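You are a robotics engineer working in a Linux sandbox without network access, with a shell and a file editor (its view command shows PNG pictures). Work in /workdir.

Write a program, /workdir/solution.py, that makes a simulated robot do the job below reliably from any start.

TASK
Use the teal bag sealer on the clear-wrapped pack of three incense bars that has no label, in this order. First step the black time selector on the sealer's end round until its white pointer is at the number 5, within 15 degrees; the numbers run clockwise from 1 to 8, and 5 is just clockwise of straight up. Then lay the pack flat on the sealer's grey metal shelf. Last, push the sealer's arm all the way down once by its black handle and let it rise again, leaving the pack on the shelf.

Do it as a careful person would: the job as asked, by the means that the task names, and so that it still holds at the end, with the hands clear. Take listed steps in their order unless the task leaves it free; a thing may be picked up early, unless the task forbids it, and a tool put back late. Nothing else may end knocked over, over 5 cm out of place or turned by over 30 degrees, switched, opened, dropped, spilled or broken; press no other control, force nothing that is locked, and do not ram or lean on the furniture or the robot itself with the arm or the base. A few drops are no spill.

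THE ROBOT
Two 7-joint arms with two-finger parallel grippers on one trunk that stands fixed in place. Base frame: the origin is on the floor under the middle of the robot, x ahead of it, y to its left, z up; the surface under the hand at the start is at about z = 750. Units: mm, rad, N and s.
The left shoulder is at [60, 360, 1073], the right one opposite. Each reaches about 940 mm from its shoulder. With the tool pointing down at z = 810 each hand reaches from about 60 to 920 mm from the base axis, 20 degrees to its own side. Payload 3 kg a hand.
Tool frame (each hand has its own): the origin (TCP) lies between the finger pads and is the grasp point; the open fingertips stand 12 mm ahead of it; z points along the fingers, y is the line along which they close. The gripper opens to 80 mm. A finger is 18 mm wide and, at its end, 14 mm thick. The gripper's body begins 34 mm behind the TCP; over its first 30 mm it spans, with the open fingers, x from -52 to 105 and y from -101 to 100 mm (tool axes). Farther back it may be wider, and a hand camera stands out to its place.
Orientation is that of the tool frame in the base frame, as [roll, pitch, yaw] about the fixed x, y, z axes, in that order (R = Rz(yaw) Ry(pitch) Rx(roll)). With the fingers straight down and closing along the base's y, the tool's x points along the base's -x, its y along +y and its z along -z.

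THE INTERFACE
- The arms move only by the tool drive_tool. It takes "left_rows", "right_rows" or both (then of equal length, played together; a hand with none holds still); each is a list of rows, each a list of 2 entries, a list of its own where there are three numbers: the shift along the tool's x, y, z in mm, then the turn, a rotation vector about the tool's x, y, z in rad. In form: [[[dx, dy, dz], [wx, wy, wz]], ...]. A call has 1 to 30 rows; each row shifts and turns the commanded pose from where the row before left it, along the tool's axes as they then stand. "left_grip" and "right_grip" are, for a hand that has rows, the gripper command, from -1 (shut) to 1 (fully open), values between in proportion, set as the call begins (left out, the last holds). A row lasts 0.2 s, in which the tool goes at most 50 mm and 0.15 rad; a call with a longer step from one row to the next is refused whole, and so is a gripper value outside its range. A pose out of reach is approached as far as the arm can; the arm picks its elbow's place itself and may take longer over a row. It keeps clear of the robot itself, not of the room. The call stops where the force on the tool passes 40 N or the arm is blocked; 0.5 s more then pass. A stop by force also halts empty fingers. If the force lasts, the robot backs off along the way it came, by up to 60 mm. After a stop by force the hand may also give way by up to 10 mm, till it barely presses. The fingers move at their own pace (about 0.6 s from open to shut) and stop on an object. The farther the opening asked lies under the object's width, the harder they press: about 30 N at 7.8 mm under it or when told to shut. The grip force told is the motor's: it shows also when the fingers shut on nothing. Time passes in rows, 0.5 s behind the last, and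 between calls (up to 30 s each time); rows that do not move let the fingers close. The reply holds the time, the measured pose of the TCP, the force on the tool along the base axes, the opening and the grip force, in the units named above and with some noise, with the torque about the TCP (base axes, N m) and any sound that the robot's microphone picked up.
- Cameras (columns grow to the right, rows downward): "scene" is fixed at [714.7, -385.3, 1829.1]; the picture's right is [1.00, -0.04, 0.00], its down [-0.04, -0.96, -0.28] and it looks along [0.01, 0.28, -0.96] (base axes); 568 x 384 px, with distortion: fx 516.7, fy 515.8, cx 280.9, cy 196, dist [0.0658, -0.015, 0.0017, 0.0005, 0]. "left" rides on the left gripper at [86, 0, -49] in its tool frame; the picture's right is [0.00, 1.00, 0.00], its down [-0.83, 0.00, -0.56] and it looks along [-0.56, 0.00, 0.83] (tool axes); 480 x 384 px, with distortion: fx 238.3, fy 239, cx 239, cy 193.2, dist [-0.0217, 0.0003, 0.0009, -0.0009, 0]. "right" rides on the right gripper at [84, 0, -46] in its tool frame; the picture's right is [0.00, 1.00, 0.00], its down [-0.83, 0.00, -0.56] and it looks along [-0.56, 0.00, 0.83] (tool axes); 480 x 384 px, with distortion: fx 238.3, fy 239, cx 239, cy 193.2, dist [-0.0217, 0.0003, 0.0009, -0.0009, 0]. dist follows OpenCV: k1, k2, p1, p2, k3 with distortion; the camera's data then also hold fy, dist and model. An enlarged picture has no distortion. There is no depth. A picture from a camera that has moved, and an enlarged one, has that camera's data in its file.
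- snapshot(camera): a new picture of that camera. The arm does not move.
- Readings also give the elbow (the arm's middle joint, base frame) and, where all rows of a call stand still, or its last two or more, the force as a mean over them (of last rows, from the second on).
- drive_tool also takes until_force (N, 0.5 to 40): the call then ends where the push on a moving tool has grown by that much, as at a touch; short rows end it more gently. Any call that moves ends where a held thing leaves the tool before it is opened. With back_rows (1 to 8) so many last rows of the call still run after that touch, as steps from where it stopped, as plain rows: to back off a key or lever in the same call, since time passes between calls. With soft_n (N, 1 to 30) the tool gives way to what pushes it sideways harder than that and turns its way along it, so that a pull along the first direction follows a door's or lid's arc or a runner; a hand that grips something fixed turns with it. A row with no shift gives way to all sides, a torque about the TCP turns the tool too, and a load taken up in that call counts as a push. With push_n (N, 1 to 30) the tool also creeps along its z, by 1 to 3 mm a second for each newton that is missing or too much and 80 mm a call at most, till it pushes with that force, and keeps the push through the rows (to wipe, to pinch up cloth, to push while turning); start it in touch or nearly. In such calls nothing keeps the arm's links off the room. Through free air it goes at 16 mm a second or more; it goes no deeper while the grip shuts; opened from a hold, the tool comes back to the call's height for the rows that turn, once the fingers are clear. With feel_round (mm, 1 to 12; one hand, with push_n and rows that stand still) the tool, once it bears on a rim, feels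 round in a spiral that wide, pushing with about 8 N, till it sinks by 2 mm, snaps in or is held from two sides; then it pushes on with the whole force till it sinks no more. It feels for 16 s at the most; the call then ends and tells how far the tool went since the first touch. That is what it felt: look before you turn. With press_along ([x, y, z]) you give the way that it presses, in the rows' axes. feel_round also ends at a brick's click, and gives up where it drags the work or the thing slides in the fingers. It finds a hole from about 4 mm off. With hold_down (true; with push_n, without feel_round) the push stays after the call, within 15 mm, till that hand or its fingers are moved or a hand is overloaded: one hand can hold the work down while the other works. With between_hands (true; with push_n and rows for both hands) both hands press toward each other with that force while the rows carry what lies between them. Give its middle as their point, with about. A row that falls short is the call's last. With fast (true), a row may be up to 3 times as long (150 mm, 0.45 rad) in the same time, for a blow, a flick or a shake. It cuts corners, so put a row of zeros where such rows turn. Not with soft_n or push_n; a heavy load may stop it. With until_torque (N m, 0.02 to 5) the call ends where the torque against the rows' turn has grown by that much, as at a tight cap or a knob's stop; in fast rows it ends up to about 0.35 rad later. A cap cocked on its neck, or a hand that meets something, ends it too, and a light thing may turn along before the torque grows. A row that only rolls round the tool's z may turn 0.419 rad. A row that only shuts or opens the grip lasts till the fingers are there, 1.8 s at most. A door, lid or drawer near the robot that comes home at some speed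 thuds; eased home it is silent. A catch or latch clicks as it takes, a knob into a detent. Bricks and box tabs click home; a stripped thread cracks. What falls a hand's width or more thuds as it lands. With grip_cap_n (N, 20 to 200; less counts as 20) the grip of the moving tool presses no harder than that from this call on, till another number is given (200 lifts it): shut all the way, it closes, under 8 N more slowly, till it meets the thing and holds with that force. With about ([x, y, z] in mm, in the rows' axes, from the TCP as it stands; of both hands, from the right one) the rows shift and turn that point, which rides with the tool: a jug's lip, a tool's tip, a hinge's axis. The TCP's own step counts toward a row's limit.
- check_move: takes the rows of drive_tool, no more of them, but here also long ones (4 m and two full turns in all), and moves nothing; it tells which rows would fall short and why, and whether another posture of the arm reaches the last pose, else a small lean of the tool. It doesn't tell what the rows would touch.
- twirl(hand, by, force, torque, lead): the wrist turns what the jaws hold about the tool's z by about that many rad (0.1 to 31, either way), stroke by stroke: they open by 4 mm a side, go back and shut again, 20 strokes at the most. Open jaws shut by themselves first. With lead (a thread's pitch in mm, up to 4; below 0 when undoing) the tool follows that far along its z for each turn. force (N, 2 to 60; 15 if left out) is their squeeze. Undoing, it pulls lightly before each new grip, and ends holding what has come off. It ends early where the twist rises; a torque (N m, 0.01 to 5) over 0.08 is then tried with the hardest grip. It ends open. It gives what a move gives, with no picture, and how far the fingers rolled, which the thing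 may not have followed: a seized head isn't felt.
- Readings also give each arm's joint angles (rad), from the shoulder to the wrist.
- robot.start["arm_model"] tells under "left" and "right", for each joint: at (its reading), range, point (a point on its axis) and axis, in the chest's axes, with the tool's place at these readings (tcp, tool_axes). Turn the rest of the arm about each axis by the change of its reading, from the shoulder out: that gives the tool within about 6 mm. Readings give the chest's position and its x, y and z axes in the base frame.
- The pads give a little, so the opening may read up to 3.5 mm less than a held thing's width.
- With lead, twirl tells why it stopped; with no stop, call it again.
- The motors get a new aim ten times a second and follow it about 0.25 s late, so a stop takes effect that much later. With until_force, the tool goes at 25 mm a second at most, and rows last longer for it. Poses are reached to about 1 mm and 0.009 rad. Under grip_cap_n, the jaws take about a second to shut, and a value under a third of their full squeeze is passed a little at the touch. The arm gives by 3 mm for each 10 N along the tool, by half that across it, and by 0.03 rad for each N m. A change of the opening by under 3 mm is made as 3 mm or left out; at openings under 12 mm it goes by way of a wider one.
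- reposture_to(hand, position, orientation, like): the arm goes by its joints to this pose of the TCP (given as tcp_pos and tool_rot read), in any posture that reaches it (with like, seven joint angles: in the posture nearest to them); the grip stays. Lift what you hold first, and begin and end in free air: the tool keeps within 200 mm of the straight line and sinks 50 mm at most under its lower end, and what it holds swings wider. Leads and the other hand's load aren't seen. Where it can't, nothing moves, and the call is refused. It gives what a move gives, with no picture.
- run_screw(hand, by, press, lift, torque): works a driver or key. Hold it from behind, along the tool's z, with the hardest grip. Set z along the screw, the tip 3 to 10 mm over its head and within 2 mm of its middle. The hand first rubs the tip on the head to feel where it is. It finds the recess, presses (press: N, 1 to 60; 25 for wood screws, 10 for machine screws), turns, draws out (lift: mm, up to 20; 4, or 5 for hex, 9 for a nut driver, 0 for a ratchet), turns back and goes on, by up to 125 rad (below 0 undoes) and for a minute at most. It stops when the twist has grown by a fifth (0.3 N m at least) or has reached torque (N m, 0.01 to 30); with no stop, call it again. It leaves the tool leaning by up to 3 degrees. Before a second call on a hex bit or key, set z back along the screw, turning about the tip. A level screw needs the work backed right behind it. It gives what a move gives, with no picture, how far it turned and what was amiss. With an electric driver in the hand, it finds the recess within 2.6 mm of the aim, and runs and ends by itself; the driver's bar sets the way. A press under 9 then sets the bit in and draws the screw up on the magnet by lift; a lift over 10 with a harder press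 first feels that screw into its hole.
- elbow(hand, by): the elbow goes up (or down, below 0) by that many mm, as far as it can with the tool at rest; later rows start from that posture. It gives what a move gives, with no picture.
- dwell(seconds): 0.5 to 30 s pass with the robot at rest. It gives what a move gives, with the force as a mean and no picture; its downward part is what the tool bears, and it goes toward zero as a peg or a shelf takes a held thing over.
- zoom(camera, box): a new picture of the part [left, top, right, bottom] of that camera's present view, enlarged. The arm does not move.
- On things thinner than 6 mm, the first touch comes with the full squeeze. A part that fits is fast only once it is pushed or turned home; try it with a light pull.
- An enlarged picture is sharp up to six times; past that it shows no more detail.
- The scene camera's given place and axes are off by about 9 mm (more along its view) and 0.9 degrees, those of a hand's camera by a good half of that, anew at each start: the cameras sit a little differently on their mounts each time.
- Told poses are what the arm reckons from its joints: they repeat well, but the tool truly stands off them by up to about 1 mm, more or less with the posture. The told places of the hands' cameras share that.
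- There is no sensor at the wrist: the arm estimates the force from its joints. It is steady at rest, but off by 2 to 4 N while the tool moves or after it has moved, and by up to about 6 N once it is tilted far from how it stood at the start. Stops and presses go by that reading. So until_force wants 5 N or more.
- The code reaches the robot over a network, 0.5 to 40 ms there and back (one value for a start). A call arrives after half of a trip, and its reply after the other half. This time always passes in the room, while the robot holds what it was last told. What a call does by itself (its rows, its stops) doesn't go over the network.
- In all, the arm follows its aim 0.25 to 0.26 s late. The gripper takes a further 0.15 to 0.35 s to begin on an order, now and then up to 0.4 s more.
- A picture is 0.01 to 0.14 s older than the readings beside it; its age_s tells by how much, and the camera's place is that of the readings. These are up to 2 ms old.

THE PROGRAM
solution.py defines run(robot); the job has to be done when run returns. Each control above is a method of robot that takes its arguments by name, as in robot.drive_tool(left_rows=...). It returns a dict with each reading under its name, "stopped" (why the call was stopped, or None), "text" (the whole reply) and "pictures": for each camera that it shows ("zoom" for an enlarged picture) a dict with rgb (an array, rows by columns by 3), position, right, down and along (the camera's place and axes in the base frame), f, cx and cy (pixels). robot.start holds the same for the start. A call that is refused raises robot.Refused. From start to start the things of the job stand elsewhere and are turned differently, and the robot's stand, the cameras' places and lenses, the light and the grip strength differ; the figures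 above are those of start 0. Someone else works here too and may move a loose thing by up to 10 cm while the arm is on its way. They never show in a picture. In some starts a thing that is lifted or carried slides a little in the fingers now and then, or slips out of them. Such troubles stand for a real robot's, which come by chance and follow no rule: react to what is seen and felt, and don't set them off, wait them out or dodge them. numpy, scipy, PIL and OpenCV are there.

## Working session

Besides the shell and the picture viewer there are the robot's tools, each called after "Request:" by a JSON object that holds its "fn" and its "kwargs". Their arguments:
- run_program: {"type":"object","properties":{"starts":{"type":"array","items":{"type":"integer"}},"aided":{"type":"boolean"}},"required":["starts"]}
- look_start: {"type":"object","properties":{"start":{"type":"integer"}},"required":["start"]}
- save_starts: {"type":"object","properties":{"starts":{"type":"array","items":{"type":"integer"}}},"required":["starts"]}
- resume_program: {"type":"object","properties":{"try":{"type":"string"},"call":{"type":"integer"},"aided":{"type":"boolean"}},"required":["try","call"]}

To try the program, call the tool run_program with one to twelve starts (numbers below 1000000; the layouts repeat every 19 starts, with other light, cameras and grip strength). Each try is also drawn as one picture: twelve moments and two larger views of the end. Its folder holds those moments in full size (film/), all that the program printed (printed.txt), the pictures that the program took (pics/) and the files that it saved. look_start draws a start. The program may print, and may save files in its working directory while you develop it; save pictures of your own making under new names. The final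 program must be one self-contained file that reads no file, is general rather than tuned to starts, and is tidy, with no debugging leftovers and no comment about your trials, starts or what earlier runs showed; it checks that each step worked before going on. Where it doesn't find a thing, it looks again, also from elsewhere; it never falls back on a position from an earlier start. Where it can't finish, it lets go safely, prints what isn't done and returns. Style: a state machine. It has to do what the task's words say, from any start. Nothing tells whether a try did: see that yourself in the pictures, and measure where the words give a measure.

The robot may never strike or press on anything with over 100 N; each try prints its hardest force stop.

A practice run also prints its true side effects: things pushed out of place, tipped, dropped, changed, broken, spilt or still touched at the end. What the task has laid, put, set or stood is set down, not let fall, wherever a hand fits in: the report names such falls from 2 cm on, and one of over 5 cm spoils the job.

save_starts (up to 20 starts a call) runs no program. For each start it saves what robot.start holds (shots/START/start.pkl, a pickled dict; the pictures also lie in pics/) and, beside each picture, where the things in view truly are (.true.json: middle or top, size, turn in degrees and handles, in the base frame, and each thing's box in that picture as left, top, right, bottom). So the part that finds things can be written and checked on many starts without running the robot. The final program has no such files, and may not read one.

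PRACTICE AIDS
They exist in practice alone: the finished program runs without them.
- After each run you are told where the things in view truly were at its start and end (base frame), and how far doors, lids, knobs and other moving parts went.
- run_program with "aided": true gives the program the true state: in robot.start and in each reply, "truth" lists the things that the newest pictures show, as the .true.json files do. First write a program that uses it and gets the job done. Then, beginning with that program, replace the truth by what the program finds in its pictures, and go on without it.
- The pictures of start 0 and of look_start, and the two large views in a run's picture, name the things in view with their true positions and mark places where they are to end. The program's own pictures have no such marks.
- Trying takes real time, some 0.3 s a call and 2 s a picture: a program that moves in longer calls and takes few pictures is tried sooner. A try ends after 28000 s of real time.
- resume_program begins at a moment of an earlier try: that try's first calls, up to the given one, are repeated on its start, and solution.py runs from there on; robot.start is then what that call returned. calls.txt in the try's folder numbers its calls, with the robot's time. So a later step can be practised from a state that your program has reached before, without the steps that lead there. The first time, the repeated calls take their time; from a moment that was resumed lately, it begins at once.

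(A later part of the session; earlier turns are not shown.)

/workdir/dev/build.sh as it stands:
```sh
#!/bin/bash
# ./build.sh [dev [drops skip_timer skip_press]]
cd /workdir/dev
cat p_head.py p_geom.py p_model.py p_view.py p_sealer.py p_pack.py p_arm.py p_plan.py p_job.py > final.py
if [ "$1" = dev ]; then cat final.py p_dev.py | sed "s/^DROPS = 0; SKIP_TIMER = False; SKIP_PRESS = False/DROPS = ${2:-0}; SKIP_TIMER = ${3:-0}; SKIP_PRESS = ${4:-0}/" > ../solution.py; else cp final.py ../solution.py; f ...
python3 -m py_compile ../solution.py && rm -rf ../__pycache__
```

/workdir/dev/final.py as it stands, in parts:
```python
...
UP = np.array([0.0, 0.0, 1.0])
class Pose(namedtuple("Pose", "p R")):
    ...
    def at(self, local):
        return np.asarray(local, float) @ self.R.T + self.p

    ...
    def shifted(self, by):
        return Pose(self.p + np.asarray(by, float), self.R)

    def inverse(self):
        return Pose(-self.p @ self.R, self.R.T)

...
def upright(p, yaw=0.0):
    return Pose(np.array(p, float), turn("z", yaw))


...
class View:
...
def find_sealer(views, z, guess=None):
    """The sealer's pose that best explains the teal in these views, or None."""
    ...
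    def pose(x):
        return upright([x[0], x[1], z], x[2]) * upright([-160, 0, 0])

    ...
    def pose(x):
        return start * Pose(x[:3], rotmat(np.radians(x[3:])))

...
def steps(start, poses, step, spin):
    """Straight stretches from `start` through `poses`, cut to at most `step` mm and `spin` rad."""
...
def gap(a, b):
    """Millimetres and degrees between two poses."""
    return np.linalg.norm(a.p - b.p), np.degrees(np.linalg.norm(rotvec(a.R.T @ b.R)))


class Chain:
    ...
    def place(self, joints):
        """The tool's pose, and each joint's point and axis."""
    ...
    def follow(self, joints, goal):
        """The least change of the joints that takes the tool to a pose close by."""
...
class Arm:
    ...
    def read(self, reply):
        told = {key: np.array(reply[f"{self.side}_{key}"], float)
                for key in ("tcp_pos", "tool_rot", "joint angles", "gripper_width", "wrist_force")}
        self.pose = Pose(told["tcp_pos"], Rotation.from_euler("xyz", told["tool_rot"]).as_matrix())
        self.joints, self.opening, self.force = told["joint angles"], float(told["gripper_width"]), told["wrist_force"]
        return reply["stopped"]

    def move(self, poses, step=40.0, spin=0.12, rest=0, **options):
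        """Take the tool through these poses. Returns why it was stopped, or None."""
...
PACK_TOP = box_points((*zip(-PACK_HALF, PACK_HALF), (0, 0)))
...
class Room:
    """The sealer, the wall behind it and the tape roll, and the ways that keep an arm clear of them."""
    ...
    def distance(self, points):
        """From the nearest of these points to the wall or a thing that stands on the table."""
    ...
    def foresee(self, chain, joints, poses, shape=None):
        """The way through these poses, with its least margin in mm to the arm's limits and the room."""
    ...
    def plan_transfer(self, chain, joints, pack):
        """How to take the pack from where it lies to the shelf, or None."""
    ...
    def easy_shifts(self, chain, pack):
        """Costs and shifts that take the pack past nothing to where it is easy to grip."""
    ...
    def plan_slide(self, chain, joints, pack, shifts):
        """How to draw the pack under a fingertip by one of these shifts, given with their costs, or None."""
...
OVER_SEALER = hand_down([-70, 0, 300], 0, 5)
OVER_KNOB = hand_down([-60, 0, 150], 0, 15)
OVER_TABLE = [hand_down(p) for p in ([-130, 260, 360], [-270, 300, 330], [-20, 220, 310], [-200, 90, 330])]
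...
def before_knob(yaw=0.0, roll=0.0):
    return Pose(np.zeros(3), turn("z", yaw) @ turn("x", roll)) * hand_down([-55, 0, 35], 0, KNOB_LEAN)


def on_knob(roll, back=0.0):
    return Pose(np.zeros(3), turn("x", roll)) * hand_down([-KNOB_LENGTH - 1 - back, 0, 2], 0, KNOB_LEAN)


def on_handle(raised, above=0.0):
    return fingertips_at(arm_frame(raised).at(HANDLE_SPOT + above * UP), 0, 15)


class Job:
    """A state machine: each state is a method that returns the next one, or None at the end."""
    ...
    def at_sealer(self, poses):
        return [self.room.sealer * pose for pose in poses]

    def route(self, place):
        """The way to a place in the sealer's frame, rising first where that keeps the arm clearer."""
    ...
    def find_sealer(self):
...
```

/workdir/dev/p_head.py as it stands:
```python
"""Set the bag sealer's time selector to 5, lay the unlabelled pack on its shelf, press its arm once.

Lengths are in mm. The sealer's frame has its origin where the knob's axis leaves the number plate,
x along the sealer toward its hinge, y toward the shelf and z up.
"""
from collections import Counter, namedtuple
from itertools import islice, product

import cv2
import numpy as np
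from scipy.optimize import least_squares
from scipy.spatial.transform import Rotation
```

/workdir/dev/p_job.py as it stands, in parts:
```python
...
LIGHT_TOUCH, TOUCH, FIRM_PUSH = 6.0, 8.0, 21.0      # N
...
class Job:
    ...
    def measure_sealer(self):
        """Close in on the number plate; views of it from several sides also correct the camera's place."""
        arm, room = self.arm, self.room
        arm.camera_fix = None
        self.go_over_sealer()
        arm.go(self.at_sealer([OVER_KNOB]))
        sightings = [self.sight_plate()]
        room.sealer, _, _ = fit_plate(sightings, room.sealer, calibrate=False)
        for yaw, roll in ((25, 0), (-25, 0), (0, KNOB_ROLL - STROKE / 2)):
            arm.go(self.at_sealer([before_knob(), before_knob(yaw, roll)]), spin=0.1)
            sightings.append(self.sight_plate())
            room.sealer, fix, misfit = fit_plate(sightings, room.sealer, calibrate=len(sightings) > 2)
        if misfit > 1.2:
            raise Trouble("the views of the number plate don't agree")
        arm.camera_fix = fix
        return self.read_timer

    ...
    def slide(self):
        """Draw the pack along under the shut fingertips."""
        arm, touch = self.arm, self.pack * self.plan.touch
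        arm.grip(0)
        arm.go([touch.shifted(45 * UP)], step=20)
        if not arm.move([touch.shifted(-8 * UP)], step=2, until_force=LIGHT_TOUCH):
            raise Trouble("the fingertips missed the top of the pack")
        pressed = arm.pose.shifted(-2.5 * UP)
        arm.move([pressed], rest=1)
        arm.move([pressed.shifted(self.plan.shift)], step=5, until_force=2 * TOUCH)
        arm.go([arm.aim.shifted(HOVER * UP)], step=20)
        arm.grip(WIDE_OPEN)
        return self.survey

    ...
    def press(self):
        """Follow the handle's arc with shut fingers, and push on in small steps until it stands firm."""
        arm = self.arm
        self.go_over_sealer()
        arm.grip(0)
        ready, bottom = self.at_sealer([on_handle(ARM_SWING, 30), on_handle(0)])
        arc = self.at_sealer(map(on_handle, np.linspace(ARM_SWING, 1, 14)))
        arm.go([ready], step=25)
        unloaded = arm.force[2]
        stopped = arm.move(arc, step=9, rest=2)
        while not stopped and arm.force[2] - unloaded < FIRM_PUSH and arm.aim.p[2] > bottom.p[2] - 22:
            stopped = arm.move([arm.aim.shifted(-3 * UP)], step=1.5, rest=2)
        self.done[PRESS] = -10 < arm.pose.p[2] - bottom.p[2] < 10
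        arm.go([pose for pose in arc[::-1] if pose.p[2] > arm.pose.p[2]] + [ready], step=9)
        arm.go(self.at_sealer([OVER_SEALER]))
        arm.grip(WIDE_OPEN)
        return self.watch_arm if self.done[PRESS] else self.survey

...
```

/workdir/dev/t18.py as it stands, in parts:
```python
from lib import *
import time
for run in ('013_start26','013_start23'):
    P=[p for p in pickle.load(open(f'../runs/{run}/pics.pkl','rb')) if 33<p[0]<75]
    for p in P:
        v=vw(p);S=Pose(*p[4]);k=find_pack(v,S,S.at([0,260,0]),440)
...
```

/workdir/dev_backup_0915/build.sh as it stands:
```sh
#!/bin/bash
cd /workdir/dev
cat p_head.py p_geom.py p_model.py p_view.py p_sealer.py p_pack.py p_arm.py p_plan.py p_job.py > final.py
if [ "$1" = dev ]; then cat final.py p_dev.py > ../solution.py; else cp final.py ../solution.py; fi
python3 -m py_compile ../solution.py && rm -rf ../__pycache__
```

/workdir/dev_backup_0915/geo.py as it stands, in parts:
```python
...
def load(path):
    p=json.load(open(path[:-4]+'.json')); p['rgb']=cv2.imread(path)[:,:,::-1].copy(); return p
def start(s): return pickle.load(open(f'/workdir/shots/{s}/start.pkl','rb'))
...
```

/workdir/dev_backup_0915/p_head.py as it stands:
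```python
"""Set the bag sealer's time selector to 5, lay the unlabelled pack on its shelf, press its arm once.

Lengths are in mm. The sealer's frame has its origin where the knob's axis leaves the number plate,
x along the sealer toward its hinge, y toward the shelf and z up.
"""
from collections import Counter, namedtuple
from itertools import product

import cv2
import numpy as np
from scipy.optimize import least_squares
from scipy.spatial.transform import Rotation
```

Request:
{"fn": "resume_program", "kwargs": {"try": "015_start118", "call": 60, "aided": true}}

```text
start 118: the program ran to its end; ended at 346 s after 104 calls; force stops 3, the hardest at 40 N; side effects: pack plain is still touched; sealer arm was not taken as far as it goes; picture: runs/023_start118/film.png
truly, at the start (base frame, mm): sealer time dial middle [592.0, -360.0, 783.0], turned to 38.6 degrees (shut 0.0, open 270.0); unlabelled incense pack middle [529.0, -35.0, 756.0], turned 98.0 degrees; sealer shelf top [735.0, -255.0, 812.0], turned -90.0 degrees; sealer arm middle [754.0, -360.0, 917.0], turned to -0.0 degrees (shut 0.0, open 30.0); packing tape roll middle [437.0, 79.0, 774.0], turned -90.0 degrees; new cellophane bag middle [488.0, -125.0, 750.0]
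truly, at the end (base frame, mm): sealer time dial middle [592.0, -360.0, 783.0], turned to 154.6 degrees (shut 0.0, open 270.0); unlabelled incense pack middle [439.0, 11.0, 756.0], turned 100.0 degrees; sealer shelf top [735.0, -255.0, 812.0], turned -90.0 degrees; sealer arm middle [754.0, -360.0, 917.0], turned to -0.0 degrees (shut 0.0, open 30.0); packing tape roll middle [437.0, 83.0, 774.0], turned -90.0 degrees; new cellophane bag middle [488.0, -125.0, 750.0]; new cellophane bag middle [488.0, -205.0, 750.0]; resin lump middle [451.0, 215.0, 752.0], turned -39.0 degrees; pino incense bar middle [760.0, 85.0, 756.0], turned -92.0 degrees; pino incense bar middle [759.0, 101.0, 756.0], turned -92.0 degrees; pino incense bar middle [779.0, 39.0, 756.0], turned -91.0 degrees; pino incense bar middle [780.0, 25.0, 756.0], turned -91.0 degrees; sheet of paper middle [460.0, 312.0, 750.0], its own corners [[308.0, 411.0, 750.0], [417.0, 135.0, 750.0], [613.0, 213.0, 750.0], [503.0, 489.0, 750.0]], 100% lying open; pino label slip middle [777.0, 92.0, 763.0], its own corners [[754.0, 110.0, 763.0], [753.0, 76.0, 763.0], [801.0, 74.0, 763.0], [802.0, 108.0, 763.0]], 100% lying open; pino label slip middle [797.0, 32.0, 762.0], its own corners [[774.0, 48.0, 762.0], [773.0, 16.0, 762.0], [821.0, 15.0, 762.0], [822.0, 47.0, 762.0]], 100% lying open; dusty pino bag middle [792.0, 91.0, 757.0]
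truly, parts that move: sealer time dial turns from 0 (shut) to 270 (open) degrees: 38.6 at the start, 38.6 to 154.6 on the way, 154.6 at the end; sealer arm turns from 0 (shut) to 30 (open) degrees: -0 at the start, -0 to -0 on the way, -0 at the end
2.5 14 LIMIT 6>3N x495 | touch 5>3N x503 | ok 4>6N x540 pack 535 | ok 6>8N x471 | ok 4>5N x540 | ok 3>6N x472 pack 466
2.5 28 ok 5>5N x539 | ok 5>6N x471 | ok 5>6N x541 pack 531 | ok 5>6N x472 | LIMIT 5>1N x530 | ok 4>3N x472 pack 461
1.5 28 ok 3>4N x539 | ok 4>3N x471 | ok 4>5N x539 pack 521 | ok 2>4N x471 | ok 3>3N x539 | ok 5>3N x471 pack 449
1.5 14 ok 5>5N x540 | ok 2>4N x471 | ok 5>5N x540 pack 514 | ok 3>6N x470 | LIMIT 2>2N x536 | ok 4>5N x470 pack 439
```

```bash
cd /workdir; cp final_015.py solution.py
```

```text
(no output)
```

```bash
cd /workdir/dev; python3 - <<'EOF'
s=open('p_job.py').read()
old=s[s.index("        stopped = arm.move(arc, step=9, rest=2)\n"):s.index("        self.done[PRESS] = -10")]
new='''        arm.move(arc, step=9, rest=2)
        for _ in range(14):
            if arm.force[2] - unloaded > FIRM_PUSH or abs(arm.aim.p[2] - bottom.p[2]) > 22:
                break
            arm.move([arm.aim.shifted(-3 * UP)], step=0.5, rest=2)
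'''
s=s.replace(old,new)
s=s.replace("self.done[PRESS] = -10 < arm.pose.p[2] - bottom.p[2] < 10","self.done[PRESS] = abs(arm.pose.p[2] - bottom.p[2]) < 10")
s=s.replace("""        pressed = arm.pose.shifted(-2.5 * UP)
        arm.move([pressed], rest=1)
        arm.move([pressed.shifted(self.plan.shift)], step=5, until_force=2 * TOUCH)
""","""        pressed = arm.pose.shifted(-2.2 * UP)
        arm.move([pressed], step=0.6, rest=1)
        arm.move([pressed.shifted(self.plan.shift)], step=2.5, rest=1, until_force=2 * TOUCH)
""")
open('p_job.py','w').write(s)
EOF
sed -n '/def press/,/def watch_arm/p' p_job.py; ./build.sh dev
```

```text
    def press(self):
        """Follow the handle's arc with shut fingers, and push on in small steps until it stands firm."""
        arm = self.arm
        self.go_over_sealer()
        arm.grip(0)
        ready, bottom = self.at_sealer([on_handle(ARM_SWING, 30), on_handle(0)])
        arc = self.at_sealer(map(on_handle, np.linspace(ARM_SWING, 1, 14)))
        arm.go([ready], step=25)
        unloaded = arm.force[2]
        arm.move(arc, step=9, rest=2)
        for _ in range(14):
            if arm.force[2] - unloaded > FIRM_PUSH or abs(arm.aim.p[2] - bottom.p[2]) > 22:
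                break
            arm.move([arm.aim.shifted(-3 * UP)], step=0.5, rest=2)
        self.done[PRESS] = abs(arm.pose.p[2] - bottom.p[2]) < 10
        arm.go([pose for pose in arc[::-1] if pose.p[2] > arm.pose.p[2]] + [ready], step=9)
        arm.go(self.at_sealer([OVER_SEALER]))
        arm.grip(WIDE_OPEN)
        return self.watch_arm if self.done[PRESS] else self.survey

    def watch_arm(self):
```

Request:
{"fn": "run_program", "kwargs": {"starts": [128,129,130,131,132,124,125,126], "aided": true}}

```text
start 128: the program ran to its end; ended at 162 s after 87 calls; force stops 0; side effects: none; picture: runs/024_start128/film.png
truly, at the start (base frame, mm): sealer time dial middle [779.0, 341.0, 783.0], turned to 38.6 degrees (shut 0.0, open 270.0); unlabelled incense pack middle [538.0, 584.0, 756.0], turned -36.0 degrees; sealer shelf top [806.0, 517.0, 812.0], turned -45.0 degrees; sealer arm middle [894.0, 456.0, 917.0], turned to -0.0 degrees (shut 0.0, open 30.0)
truly, at the end (base frame, mm): sealer time dial middle [779.0, 341.0, 783.0], turned to 154.4 degrees (shut 0.0, open 270.0); unlabelled incense pack middle [783.0, 539.0, 818.0], turned -60.0 degrees; sealer shelf top [806.0, 516.0, 812.0], turned -45.0 degrees; sealer arm middle [894.0, 456.0, 917.0], turned to -0.0 degrees (shut 0.0, open 30.0); new cellophane bag middle [539.0, 434.0, 750.0]; new cellophane bag middle [596.0, 377.0, 750.0]; packing tape roll middle [359.0, 542.0, 774.0], turned -45.0 degrees
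truly, parts that move: sealer time dial turns from 0 (shut) to 270 (open) degrees: 38.6 at the start, 38.6 to 154.4 on the way, 154.4 at the end; sealer arm turns from 0 (shut) to 30 (open) degrees: -0 at the start, -0 to 30 on the way, -0 at the end
Done.
find_sealer@0 measure_sealer@1 read_timer@11 turn_timer@13 read_timer@35 survey@39 pick@45 survey@58 press@62 survey@81

start 129: the program ran to its end; ended at 166 s after 87 calls; force stops 0; side effects: none; picture: runs/024_start129/film.png
truly, at the start (base frame, mm): sealer time dial middle [642.0, -310.0, 783.0], turned to 38.6 degrees (shut 0.0, open 270.0); unlabelled incense pack middle [596.0, 79.0, 756.0], turned -15.0 degrees; sealer shelf top [785.0, -205.0, 812.0], turned -90.0 degrees; sealer arm middle [804.0, -310.0, 917.0], turned to -0.0 degrees (shut 0.0, open 30.0); packing tape roll middle [487.0, 129.0, 774.0], turned -90.0 degrees; new cellophane bag middle [538.0, -75.0, 750.0]; new cellophane bag middle [538.0, -155.0, 750.0]
truly, at the end (base frame, mm): sealer time dial middle [642.0, -310.0, 783.0], turned to 153.7 degrees (shut 0.0, open 270.0); unlabelled incense pack middle [780.0, -171.0, 818.0], turned -105.0 degrees; sealer shelf top [785.0, -205.0, 812.0], turned -90.0 degrees; sealer arm middle [804.0, -310.0, 917.0], turned to -0.0 degrees (shut 0.0, open 30.0); new cellophane bag middle [538.0, -75.0, 750.0]; new cellophane bag middle [538.0, -155.0, 750.0]; packing tape roll middle [487.0, 129.0, 774.0], turned -90.0 degrees
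truly, parts that move: sealer time dial turns from 0 (shut) to 270 (open) degrees: 38.6 at the start, 38.6 to 153.7 on the way, 153.7 at the end; sealer arm turns from 0 (shut) to 30 (open) degrees: -0 at the start, -0 to 30 on the way, -0 at the end
Done.
find_sealer@0 measure_sealer@1 read_timer@11 turn_timer@13 read_timer@35 survey@39 pick@45 survey@58 press@63 survey@82

start 130: the program ran to its end; ended at 156 s after 84 calls; force stops 0; side effects: none; picture: runs/024_start130/film.png
truly, at the start (base frame, mm): sealer time dial middle [542.0, -310.0, 783.0], turned to 38.6 degrees (shut 0.0, open 270.0); unlabelled incense pack middle [536.0, 32.0, 756.0], turned 60.0 degrees; sealer shelf top [685.0, -205.0, 812.0], turned -90.0 degrees; sealer arm middle [704.0, -310.0, 917.0], turned to -0.0 degrees (shut 0.0, open 30.0); packing tape roll middle [387.0, 129.0, 774.0], turned -90.0 degrees; new cellophane bag middle [438.0, -75.0, 750.0]
truly, at the end (base frame, mm): sealer time dial middle [542.0, -312.0, 783.0], turned to 158.6 degrees (shut 0.0, open 270.0); unlabelled incense pack middle [687.0, -177.0, 818.0], turned 45.0 degrees; sealer shelf top [684.0, -206.0, 812.0], turned -90.0 degrees; sealer arm middle [704.0, -311.0, 917.0], turned to -0.0 degrees (shut 0.0, open 30.0); new cellophane bag middle [438.0, -75.0, 750.0]; new cellophane bag middle [438.0, -155.0, 750.0]; packing tape roll middle [387.0, 129.0, 774.0], turned -90.0 degrees
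truly, parts that move: sealer time dial turns from 0 (shut) to 270 (open) degrees: 38.6 at the start, 38.6 to 158.6 on the way, 158.6 at the end; sealer arm turns from 0 (shut) to 30 (open) degrees: -0 at the start, -0 to 30 on the way, -0 at the end
Done.
find_sealer@0 measure_sealer@1 read_timer@11 turn_timer@13 read_timer@35 survey@39 pick@45 survey@58 press@62 survey@79

start 131: the program ran to its end; ended at 166 s after 86 calls; force stops 0; side effects: none; picture: runs/024_start131/film.png
truly, at the start (base frame, mm): sealer time dial middle [542.0, -310.0, 783.0], turned to 38.6 degrees (shut 0.0, open 270.0); unlabelled incense pack middle [527.0, 74.0, 756.0], turned 48.0 degrees; sealer shelf top [685.0, -205.0, 812.0], turned -90.0 degrees; sealer arm middle [704.0, -310.0, 917.0], turned to -0.0 degrees (shut 0.0, open 30.0)
truly, at the end (base frame, mm): sealer time dial middle [542.0, -310.0, 783.0], turned to 156.3 degrees (shut 0.0, open 270.0); unlabelled incense pack middle [684.0, -154.0, 818.0], turned 75.0 degrees; sealer shelf top [685.0, -205.0, 812.0], turned -90.0 degrees; sealer arm middle [704.0, -310.0, 917.0], turned to -0.0 degrees (shut 0.0, open 30.0); new cellophane bag middle [438.0, -75.0, 750.0]; new cellophane bag middle [438.0, -155.0, 750.0]; packing tape roll middle [387.0, 129.0, 774.0], turned -90.0 degrees
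truly, parts that move: sealer time dial turns from 0 (shut) to 270 (open) degrees: 38.6 at the start, 38.6 to 156.3 on the way, 156.3 at the end; sealer arm turns from 0 (shut) to 30 (open) degrees: -0 at the start, -0 to 30 on the way, -0 at the end
Done.
find_sealer@0 measure_sealer@1 read_timer@11 turn_timer@13 read_timer@35 survey@39 pick@46 survey@59 press@64 survey@81

start 132: the program ran to its end; ended at 167 s after 88 calls; force stops 0; side effects: none; picture: runs/024_start132/film.png
truly, at the start (base frame, mm): sealer time dial middle [742.0, -360.0, 783.0], turned to 38.6 degrees (shut 0.0, open 270.0); unlabelled incense pack middle [652.0, -55.0, 756.0], turned 89.0 degrees; sealer shelf top [885.0, -255.0, 812.0], turned -90.0 degrees; sealer arm middle [904.0, -360.0, 917.0], turned to -0.0 degrees (shut 0.0, open 30.0)
truly, at the end (base frame, mm): sealer time dial middle [742.0, -360.0, 783.0], turned to 154.5 degrees (shut 0.0, open 270.0); unlabelled incense pack middle [845.0, -225.0, 818.0], turned 0.0 degrees; sealer shelf top [885.0, -255.0, 812.0], turned -90.0 degrees; sealer arm middle [904.0, -360.0, 917.0], turned to -0.0 degrees (shut 0.0, open 30.0); new cellophane bag middle [638.0, -125.0, 750.0]; new cellophane bag middle [638.0, -205.0, 750.0]; packing tape roll middle [587.0, 79.0, 774.0], turned -90.0 degrees
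truly, parts that move: sealer time dial turns from 0 (shut) to 270 (open) degrees: 38.6 at the start, 38.6 to 154.5 on the way, 154.5 at the end; sealer arm turns from 0 (shut) to 30 (open) degrees: -0 at the start, -0 to 30 on the way, -0 at the end
Done.
find_sealer@0 measure_sealer@1 read_timer@11 turn_timer@13 read_timer@35 survey@39 pick@46 survey@59 press@63 survey@83

start 124: the program ran to its end; ended at 161 s after 85 calls; force stops 0; side effects: none; picture: runs/024_start124/film.png
truly, at the start (base frame, mm): sealer time dial middle [542.0, -310.0, 783.0], turned to 38.6 degrees (shut 0.0, open 270.0); unlabelled incense pack middle [466.0, 30.0, 756.0], turned 95.0 degrees; sealer shelf top [685.0, -205.0, 812.0], turned -90.0 degrees; sealer arm middle [704.0, -310.0, 917.0], turned to -0.0 degrees (shut 0.0, open 30.0)
truly, at the end (base frame, mm): sealer time dial middle [542.0, -311.0, 783.0], turned to 156.7 degrees (shut 0.0, open 270.0); unlabelled incense pack middle [688.0, -171.0, 818.0], turned 105.0 degrees; sealer shelf top [685.0, -205.0, 812.0], turned -90.0 degrees; sealer arm middle [704.0, -310.0, 917.0], turned to -0.0 degrees (shut 0.0, open 30.0); new cellophane bag middle [438.0, -75.0, 750.0]; new cellophane bag middle [438.0, -155.0, 750.0]; packing tape roll middle [387.0, 129.0, 774.0], turned -90.0 degrees
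truly, parts that move: sealer time dial turns from 0 (shut) to 270 (open) degrees: 38.6 at the start, 38.6 to 156.7 on the way, 156.7 at the end; sealer arm turns from 0 (shut) to 30 (open) degrees: -0 at the start, -0 to 30 on the way, -0 at the end
Done.
find_sealer@0 measure_sealer@1 read_timer@11 turn_timer@13 read_timer@35 survey@39 pick@45 survey@58 press@62 survey@80

start 125: the program ran to its end; ended at 163 s after 87 calls; force stops 0; side effects: none; picture: runs/024_start125/film.png
truly, at the start (base frame, mm): sealer time dial middle [692.0, -360.0, 783.0], turned to 38.6 degrees (shut 0.0, open 270.0); unlabelled incense pack middle [669.0, -6.0, 756.0], turned 36.0 degrees; sealer shelf top [835.0, -255.0, 812.0], turned -90.0 degrees; sealer arm middle [854.0, -360.0, 917.0], turned to -0.0 degrees (shut 0.0, open 30.0)
truly, at the end (base frame, mm): sealer time dial middle [692.0, -361.0, 783.0], turned to 154.7 degrees (shut 0.0, open 270.0); unlabelled incense pack middle [838.0, -225.0, 818.0], turned 45.0 degrees; sealer shelf top [835.0, -256.0, 812.0], turned -90.0 degrees; sealer arm middle [854.0, -361.0, 917.0], turned to -0.0 degrees (shut 0.0, open 30.0); new cellophane bag middle [588.0, -125.0, 750.0]; new cellophane bag middle [588.0, -205.0, 750.0]; packing tape roll middle [537.0, 79.0, 774.0], turned -90.0 degrees
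truly, parts that move: sealer time dial turns from 0 (shut) to 270 (open) degrees: 38.6 at the start, 38.6 to 154.7 on the way, 154.7 at the end; sealer arm turns from 0 (shut) to 30 (open) degrees: -0 at the start, -0 to 30 on the way, -0 at the end
Done.
find_sealer@0 measure_sealer@1 read_timer@11 turn_timer@13 read_timer@35 survey@39 pick@45 survey@59 press@64 survey@82

start 126: the program ran to its end; ended at 167 s after 91 calls; force stops 0; side effects: none; picture: runs/024_start126/film.png
truly, at the start (base frame, mm): sealer time dial middle [642.0, -310.0, 783.0], turned to 38.6 degrees (shut 0.0, open 270.0); unlabelled incense pack middle [597.0, 10.0, 756.0], turned -94.0 degrees; sealer shelf top [785.0, -205.0, 812.0], turned -90.0 degrees; sealer arm middle [804.0, -310.0, 917.0], turned to -0.0 degrees (shut 0.0, open 30.0)
truly, at the end (base frame, mm): sealer time dial middle [642.0, -310.0, 783.0], turned to 155.1 degrees (shut 0.0, open 270.0); unlabelled incense pack middle [784.0, -174.0, 818.0], turned -60.0 degrees; sealer shelf top [785.0, -205.0, 812.0], turned -90.0 degrees; sealer arm middle [804.0, -310.0, 917.0], turned to -0.0 degrees (shut 0.0, open 30.0); new cellophane bag middle [538.0, -75.0, 750.0]; new cellophane bag middle [538.0, -155.0, 750.0]; packing tape roll middle [487.0, 129.0, 774.0], turned -90.0 degrees
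truly, parts that move: sealer time dial turns from 0 (shut) to 270 (open) degrees: 38.6 at the start, 38.6 to 155.1 on the way, 155.1 at the end; sealer arm turns from 0 (shut) to 30 (open) degrees: -0 at the start, -0 to 30 on the way, -0 at the end
Done.
find_sealer@0 measure_sealer@1 read_timer@11 turn_timer@13 read_timer@35 survey@39 pick@46 survey@60 press@65 survey@85
```

```bash
cd /workdir/dev; cp ../solution.py dev_024.py; ./build.sh; ls t*.py | tr '\n' ' '; cat > t22.py <<'EOF'
import pickle, numpy as np, sys
exec(open('final.py').read())
np.set_printoptions(precision=0, suppress=True, linewidth=220)
from multiprocessing import Pool
class Rob:
    Refused=RuntimeError
    def __init__(s,n): s.start=pickle.load(open(f'../shots/{n}/start.pkl','rb'))
def trial(a):
    bx,by,byaw,seed=a
    rng=np.random.default_rng(seed)
    base=upright([bx,by,-783],byaw); S=base.inverse()
    rob=Rob(14 if byaw<0 else int(rng.choice([0,1,2,3,4,5])))
    job=Job(rob); job.room=room=Room(S); room.roll=S.at([-163,439,0])[:2]
    arm=job.arm=min(job.arms,key=lambda arm: np.linalg.norm(arm.chain.shoulder-S.p))
    out={}
    def go(name,poses):
        w=room.foresee(arm.chain,arm.joints,poses); 
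        j=arm.joints; err=0
        for pose in steps(arm.chain.place(j)[0],poses,25,0.1):
            j=arm.chain.follow(j,pose)
        t=arm.chain.place(j)[0]; err=gap(t,poses[-1])[0]
        arm.joints=j; arm.aim=arm.pose=poses[-1]
        out[name]=min(out.get(name,99),w.margin)
    def travel(name,place): go(name,job.route(place).poses)
    travel('over',OVER_SEALER)
    go('plate',job.at_sealer([OVER_KNOB,before_knob(),before_knob(25,0),before_knob(),before_knob(-25,0),before_knob(),before_knob(0,-27),before_knob()]))
    go('knob',job.at_sealer([on_knob(-27,25),on_knob(-27),on_knob(3),on_knob(-27),on_knob(3),on_knob(3,25),before_knob(),OVER_KNOB,OVER_SEALER]))
    travel('table',OVER_TABLE[0])
    j0=arm.joints; ok=[]
    for k in range(4):
        pack=S*upright([rng.uniform(-150,30),rng.uniform(290,400),-21],rng.uniform(0,180))
        if room.distance(pack.at(PACK_TOP))<5: continue
        p=room.plan_transfer(arm.chain,j0,pack)
        if p: ok.append('T'); keep=(pack,p)
        else: ok.append('s' if room.plan_slide(arm.chain,j0,pack,room.easy_shifts(arm.chain,pack)) else '-')
    if 'T' in ok:
        pack,p=keep; go('x',p.approach+[pack*p.grip,(pack*p.grip).shifted(p.lift)]+p.carry); travel('table',OVER_TABLE[0])
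    travel('over',OVER_SEALER)
    go('press',job.at_sealer([on_handle(30,30),on_handle(15),on_handle(0,-15),on_handle(30,30)]))
    return f"{bx} {by} {byaw} {arm.side[0]} "+' '.join(f'{k}:{v:.0f}' for k,v in out.items() if v<0)+' '+''.join(ok)
if __name__=='__main__':
    A=[(x,y,w,i) for i,(w,y,x) in enumerate(product((0,-45,-22,22),(260,310,360,410),(-500,-550,-650,-750,-800,-850)))]
    with Pool(4) as P: R=P.map(trial,A)
    for i in range(0,len(R),6): print(' | '.join(R[i:i+6]))
EOF
nproc; time OMP_NUM_THREADS=1 timeout 570 python3 t22.py
```

```text
t1.py t10.py t11.py t12.py t13.py t14.py t15.py t16.py t17.py t18.py t19.py t2.py t20.py t21.py t3.py t4.py t5.py t6.py t7.py t8.py t9.py 2
real	9m30.021s
user	0m0.510s
sys	0m0.132s
```

```bash
cd /workdir/dev; pkill -f t22.py; sed -i "s/    with Pool(4) as P: R=P.map(trial,A)/    P=Pool(2)/; s/    for i in range(0,len(R),6): print(' | '.join(R\[i:i+6\]))/    for r in P.imap(timed,A): print(r,flush=True)/" t22.py; python3 - <<'EOF'
s=open('/workdir/dev/t22.py').read()
s=s.replace("if __name__","import time\ndef timed(a):\n    t=time.process_time(); r=trial(a); return r+f' {time.process_time()-t:.0f}s'\nif __name__")
s=s.replace("product((0,-45,-22,22),(260,310,360,410),(-500,-550,-650,-750,-800,-850))","product((0,-45,22),(260,310,360,410),(-500,-600,-700,-800))")
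open('/workdir/dev/t22.py','w').write(s)
EOF
OMP_NUM_THREADS=1 OPENBLAS_NUM_THREADS=1 nohup python3 t22.py > t22.out 2>&1 &
sleep 400; cat t22.out
```

```text
-500 260 0 r over:-9 plate:-115 knob:-15 TTT 2s
-600 260 0 r plate:-29 TTT 1s
-700 260 0 r over:-9 plate:-27 TT 2s
-800 260 0 r plate:-9 press:-160 -s 3s
-500 310 0 r over:-311 plate:-323 knob:-257 table:-240 press:-325 -- 45s
-600 310 0 r plate:-5 TTT 1s
-700 310 0 r  TTT 1s
-800 310 0 r press:-3923 T-T 2s
-500 360 0 r over:-279 plate:-3 knob:-63 table:-269 press:-201 ---- 39s
-600 360 0 r  TT 0s
-700 360 0 r  TTT 1s
-800 360 0 r press:-66 s 2s
-500 410 0 r over:-338 plate:-58 knob:-417 table:-240 press:-108 --- 12s
-600 410 0 r  T 0s
-700 410 0 r  TT 0s
-800 410 0 r press:-4081 TTss 6s
-500 260 -45 l over:-15 plate:-80 knob:-114 table:-15 press:-9 --- 142s
-600 260 -45 l over:-14 plate:-121 knob:-15 table:-15 - 72s
-700 260 -45 l plate:-65 knob:-15 sT 3s
-800 260 -45 l  TTT 1s
-500 310 -45 l plate:-93 knob:-15 sss 35s
```

```bash
cd /workdir/dev; sleep 420; tail -n +22 t22.out; pgrep -f t22.py | wc -l
```

```text
-600 310 -45 l over:-15 plate:-74 knob:-15 table:-15 ---- 296s
-700 310 -45 l plate:-15 knob:-15 TTTT 1s
-800 310 -45 l  TT 1s
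-500 360 -45 l plate:-15 knob:-15 TT 5s
-600 360 -45 l plate:-442 knob:-15 TTT 1s
-700 360 -45 l plate:-15 knob:-15 TTTT 2s
-800 360 -45 l press:-236 TTT 1s
-500 410 -45 l plate:-15 knob:-15 TTTT 2s
-600 410 -45 l plate:-15 knob:-15 TT 1s
-700 410 -45 l plate:-13 knob:-15 TTT 1s
-800 410 -45 l press:-83 TTT 1s
-500 260 22 r plate:-64 knob:-313 TTT 1s
-600 260 22 r plate:-103 knob:-44 TTTT 3s
-700 260 22 r plate:-0 TT 1s
-800 260 22 r  TTT 1s
-500 310 22 r over:-276 plate:-141 knob:-503 table:-148 press:-128 --- 15s
-600 310 22 r plate:-133 knob:-15 TTT 1s
-700 310 22 r knob:-7 table:-7 TT 1s
-800 310 22 r  TTT 1s
-500 360 22 r over:-270 plate:-56 knob:-247 table:-288 press:-44 --- 71s
-600 360 22 r plate:-15 knob:-10 TTT 1s
-700 360 22 r plate:-211 knob:-197 T 1s
-800 360 22 r  TTT 1s
-500 410 22 r plate:-140 knob:-499 press:-3 TT 2s
-600 410 22 r plate:-146 knob:-108 TT 1s
-700 410 22 r plate:-262 knob:-154 TT 1s
-800 410 22 r  TTTT 1s
0
```

```bash
cd /workdir/dev; python3 - <<'EOF'
s=open('p_job.py').read()
s=s.replace("        arm.go(self.at_sealer([OVER_KNOB]))\n        sightings","        arm.go(self.at_sealer([OVER_KNOB]), slack=20)\n        sightings")
s=s.replace("arm.go(self.at_sealer([before_knob(), before_knob(yaw, roll)]), spin=0.1)","arm.go(self.at_sealer([before_knob(), before_knob(yaw, roll)]), slack=20, spin=0.1)")
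open('p_job.py','w').write(s)
EOF
./build.sh; diff ../final_015.py ../solution.py; ls ../shots | sort -n | tr '\n' ' '
```

```text
1007c1007
<         arm.go(self.at_sealer([OVER_KNOB]))
---
>         arm.go(self.at_sealer([OVER_KNOB]), slack=20)
1011c1011
<             arm.go(self.at_sealer([before_knob(), before_knob(yaw, roll)]), spin=0.1)
---
>             arm.go(self.at_sealer([before_knob(), before_knob(yaw, roll)]), slack=20, spin=0.1)
1143,1145c1143,1145
<         pressed = arm.pose.shifted(-2.5 * UP)
<         arm.move([pressed], rest=1)
<         arm.move([pressed.shifted(self.plan.shift)], step=5, until_force=2 * TOUCH)
---
>         pressed = arm.pose.shifted(-2.2 * UP)
>         arm.move([pressed], step=0.6, rest=1)
>         arm.move([pressed.shifted(self.plan.shift)], step=2.5, rest=1, until_force=2 * TOUCH)
1194,1197c1194,1199
<         stopped = arm.move(arc, step=9, rest=2)
<         while not stopped and arm.force[2] - unloaded < FIRM_PUSH and arm.aim.p[2] > bottom.p[2] - 22:
<             stopped = arm.move([arm.aim.shifted(-3 * UP)], step=1.5, rest=2)
<         self.done[PRESS] = -10 < arm.pose.p[2] - bottom.p[2] < 10
---
>         arm.move(arc, step=9, rest=2)
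>         for _ in range(14):
>             if arm.force[2] - unloaded > FIRM_PUSH or abs(arm.aim.p[2] - bottom.p[2]) > 22:
>                 break
>             arm.move([arm.aim.shifted(-3 * UP)], step=0.5, rest=2)
>         self.done[PRESS] = abs(arm.pose.p[2] - bottom.p[2]) < 10
0 1 2 3 4 5 6 7 8 9 10 11 12 13 14 15 16 17 18 
```

Request:
{"fn": "save_starts", "kwargs": {"starts": [5000,5001,5002,5003,5004,5005,5006,5007,5008,5009,5010,5011,5012,5013,5014,5015,5016,5017,5018,5019]}}

```text
shots/5000: start.pkl, pics/000_scene.true.json, pics/000_right.true.json, pics/000_left.true.json
shots/5001: start.pkl, pics/000_scene.true.json, pics/000_right.true.json, pics/000_left.true.json
shots/5002: start.pkl, pics/000_scene.true.json, pics/000_right.true.json, pics/000_left.true.json
shots/5003: start.pkl, pics/000_scene.true.json, pics/000_right.true.json, pics/000_left.true.json
shots/5004: start.pkl, pics/000_scene.true.json, pics/000_right.true.json, pics/000_left.true.json
shots/5005: start.pkl, pics/000_scene.true.json, pics/000_right.true.json, pics/000_left.true.json
shots/5006: start.pkl, pics/000_scene.true.json, pics/000_right.true.json, pics/000_left.true.json
shots/5007: start.pkl, pics/000_scene.true.json, pics/000_right.true.json, pics/000_left.true.json
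shots/5008: start.pkl, pics/000_scene.true.json, pics/000_right.true.json, pics/000_left.true.json
shots/5009: start.pkl, pics/000_scene.true.json, pics/000_right.true.json, pics/000_left.true.json
shots/5010: start.pkl, pics/000_scene.true.json, pics/000_right.true.json, pics/000_left.true.json
shots/5011: start.pkl, pics/000_scene.true.json, pics/000_right.true.json, pics/000_left.true.json
shots/5012: start.pkl, pics/000_scene.true.json, pics/000_right.true.json, pics/000_left.true.json
shots/5013: start.pkl, pics/000_scene.true.json, pics/000_right.true.json, pics/000_left.true.json
shots/5014: start.pkl, pics/000_scene.true.json, pics/000_right.true.json, pics/000_left.true.json
shots/5015: start.pkl, pics/000_scene.true.json, pics/000_right.true.json, pics/000_left.true.json
shots/5016: start.pkl, pics/000_scene.true.json, pics/000_right.true.json, pics/000_left.true.json
shots/5017: start.pkl, pics/000_scene.true.json, pics/000_right.true.json, pics/000_left.true.json
shots/5018: start.pkl, pics/000_scene.true.json, pics/000_right.true.json, pics/000_left.true.json
shots/5019: start.pkl, pics/000_scene.true.json, pics/000_right.true.json, pics/000_left.true.json
```

Request:
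{"fn": "save_starts", "kwargs": {"starts": [7000,7001,7002,7003,7004,7005,7006,7007,7008,7009,7010,7011,7012,7013,7014,7015,7016,7017,7018,7019]}}

```text
shots/7000: start.pkl, pics/000_scene.true.json, pics/000_right.true.json, pics/000_left.true.json
shots/7001: start.pkl, pics/000_scene.true.json, pics/000_right.true.json, pics/000_left.true.json
shots/7002: start.pkl, pics/000_scene.true.json, pics/000_right.true.json, pics/000_left.true.json
shots/7003: start.pkl, pics/000_scene.true.json, pics/000_right.true.json, pics/000_left.true.json
shots/7004: start.pkl, pics/000_scene.true.json, pics/000_right.true.json, pics/000_left.true.json
shots/7005: start.pkl, pics/000_scene.true.json, pics/000_right.true.json, pics/000_left.true.json
shots/7006: start.pkl, pics/000_scene.true.json, pics/000_right.true.json, pics/000_left.true.json
shots/7007: start.pkl, pics/000_scene.true.json, pics/000_right.true.json, pics/000_left.true.json
shots/7008: start.pkl, pics/000_scene.true.json, pics/000_right.true.json, pics/000_left.true.json
shots/7009: start.pkl, pics/000_scene.true.json, pics/000_right.true.json, pics/000_left.true.json
shots/7010: start.pkl, pics/000_scene.true.json, pics/000_right.true.json, pics/000_left.true.json
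shots/7011: start.pkl, pics/000_scene.true.json, pics/000_right.true.json, pics/000_left.true.json
shots/7012: start.pkl, pics/000_scene.true.json, pics/000_right.true.json, pics/000_left.true.json
shots/7013: start.pkl, pics/000_scene.true.json, pics/000_right.true.json, pics/000_left.true.json
shots/7014: start.pkl, pics/000_scene.true.json, pics/000_right.true.json, pics/000_left.true.json
shots/7015: start.pkl, pics/000_scene.true.json, pics/000_right.true.json, pics/000_left.true.json
shots/7016: start.pkl, pics/000_scene.true.json, pics/000_right.true.json, pics/000_left.true.json
shots/7017: start.pkl, pics/000_scene.true.json, pics/000_right.true.json, pics/000_left.true.json
shots/7018: start.pkl, pics/000_scene.true.json, pics/000_right.true.json, pics/000_left.true.json
shots/7019: start.pkl, pics/000_scene.true.json, pics/000_right.true.json, pics/000_left.true.json
```

```bash
cd /workdir/dev; cat > t23.py <<'EOF'
import pickle, numpy as np, json, glob
exec(open('final.py').read())
np.set_printoptions(precision=0, suppress=True, linewidth=220)
class Rob:
    Refused=RuntimeError
    def __init__(s,n): s.start=pickle.load(open(f'../shots/{n}/start.pkl','rb'))
def truth(n):
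    for k in range(n%19,19,19):
        for f in glob.glob(f'../shots/{n}/pics/*.true.json')+glob.glob(f'../shots/{k}/pics/*.true.json'):
            d=json.load(open(f))
            for t in (d if isinstance(d,list) else d.get('things',d)):
                if t['name']=='sealer time dial': return upright(t['pivot'],np.degrees(np.arctan2(t['axis'][1],t['axis'][0])))
out=[]
for n in list(range(5000,5020))+list(range(7000,7020)):
    job=Job(Rob(n)); job.visits['find_sealer']=1
    nxt=job.find_sealer(); T=truth(n)
    if job.room is None: out.append(f'{n}:NONE'); continue
    d,a=gap(job.room.sealer,T) if T else (np.nan,np.nan)
    out.append(f'{n}:{d:.0f}/{a:.0f}')
print(' '.join(out))
EOF
OMP_NUM_THREADS=1 timeout 550 python3 t23.py
```

```text
5000:5/0 5001:5/0 5002:4/1 5003:1/1 5004:6/1 5005:5/0 5006:9/2 5007:6/0 5008:7/3 5009:8/2 5010:6/0 5011:4/0 5012:8/0 5013:4/0 5014:3/1 5015:1/0 5016:8/0 5017:3/0 5018:7/1 5019:4/0 7000:9/1 7001:1/2 7002:6/4 7003:2/1 7004:10/0 7005:8/0 7006:13/1 7007:3/1 7008:4/2 7009:9/1 7010:2/0 7011:12/2 7012:10/0 7013:2/1 7014:8/1 7015:3/1 7016:4/1 7017:11/2 7018:7/1 7019:5/0
```

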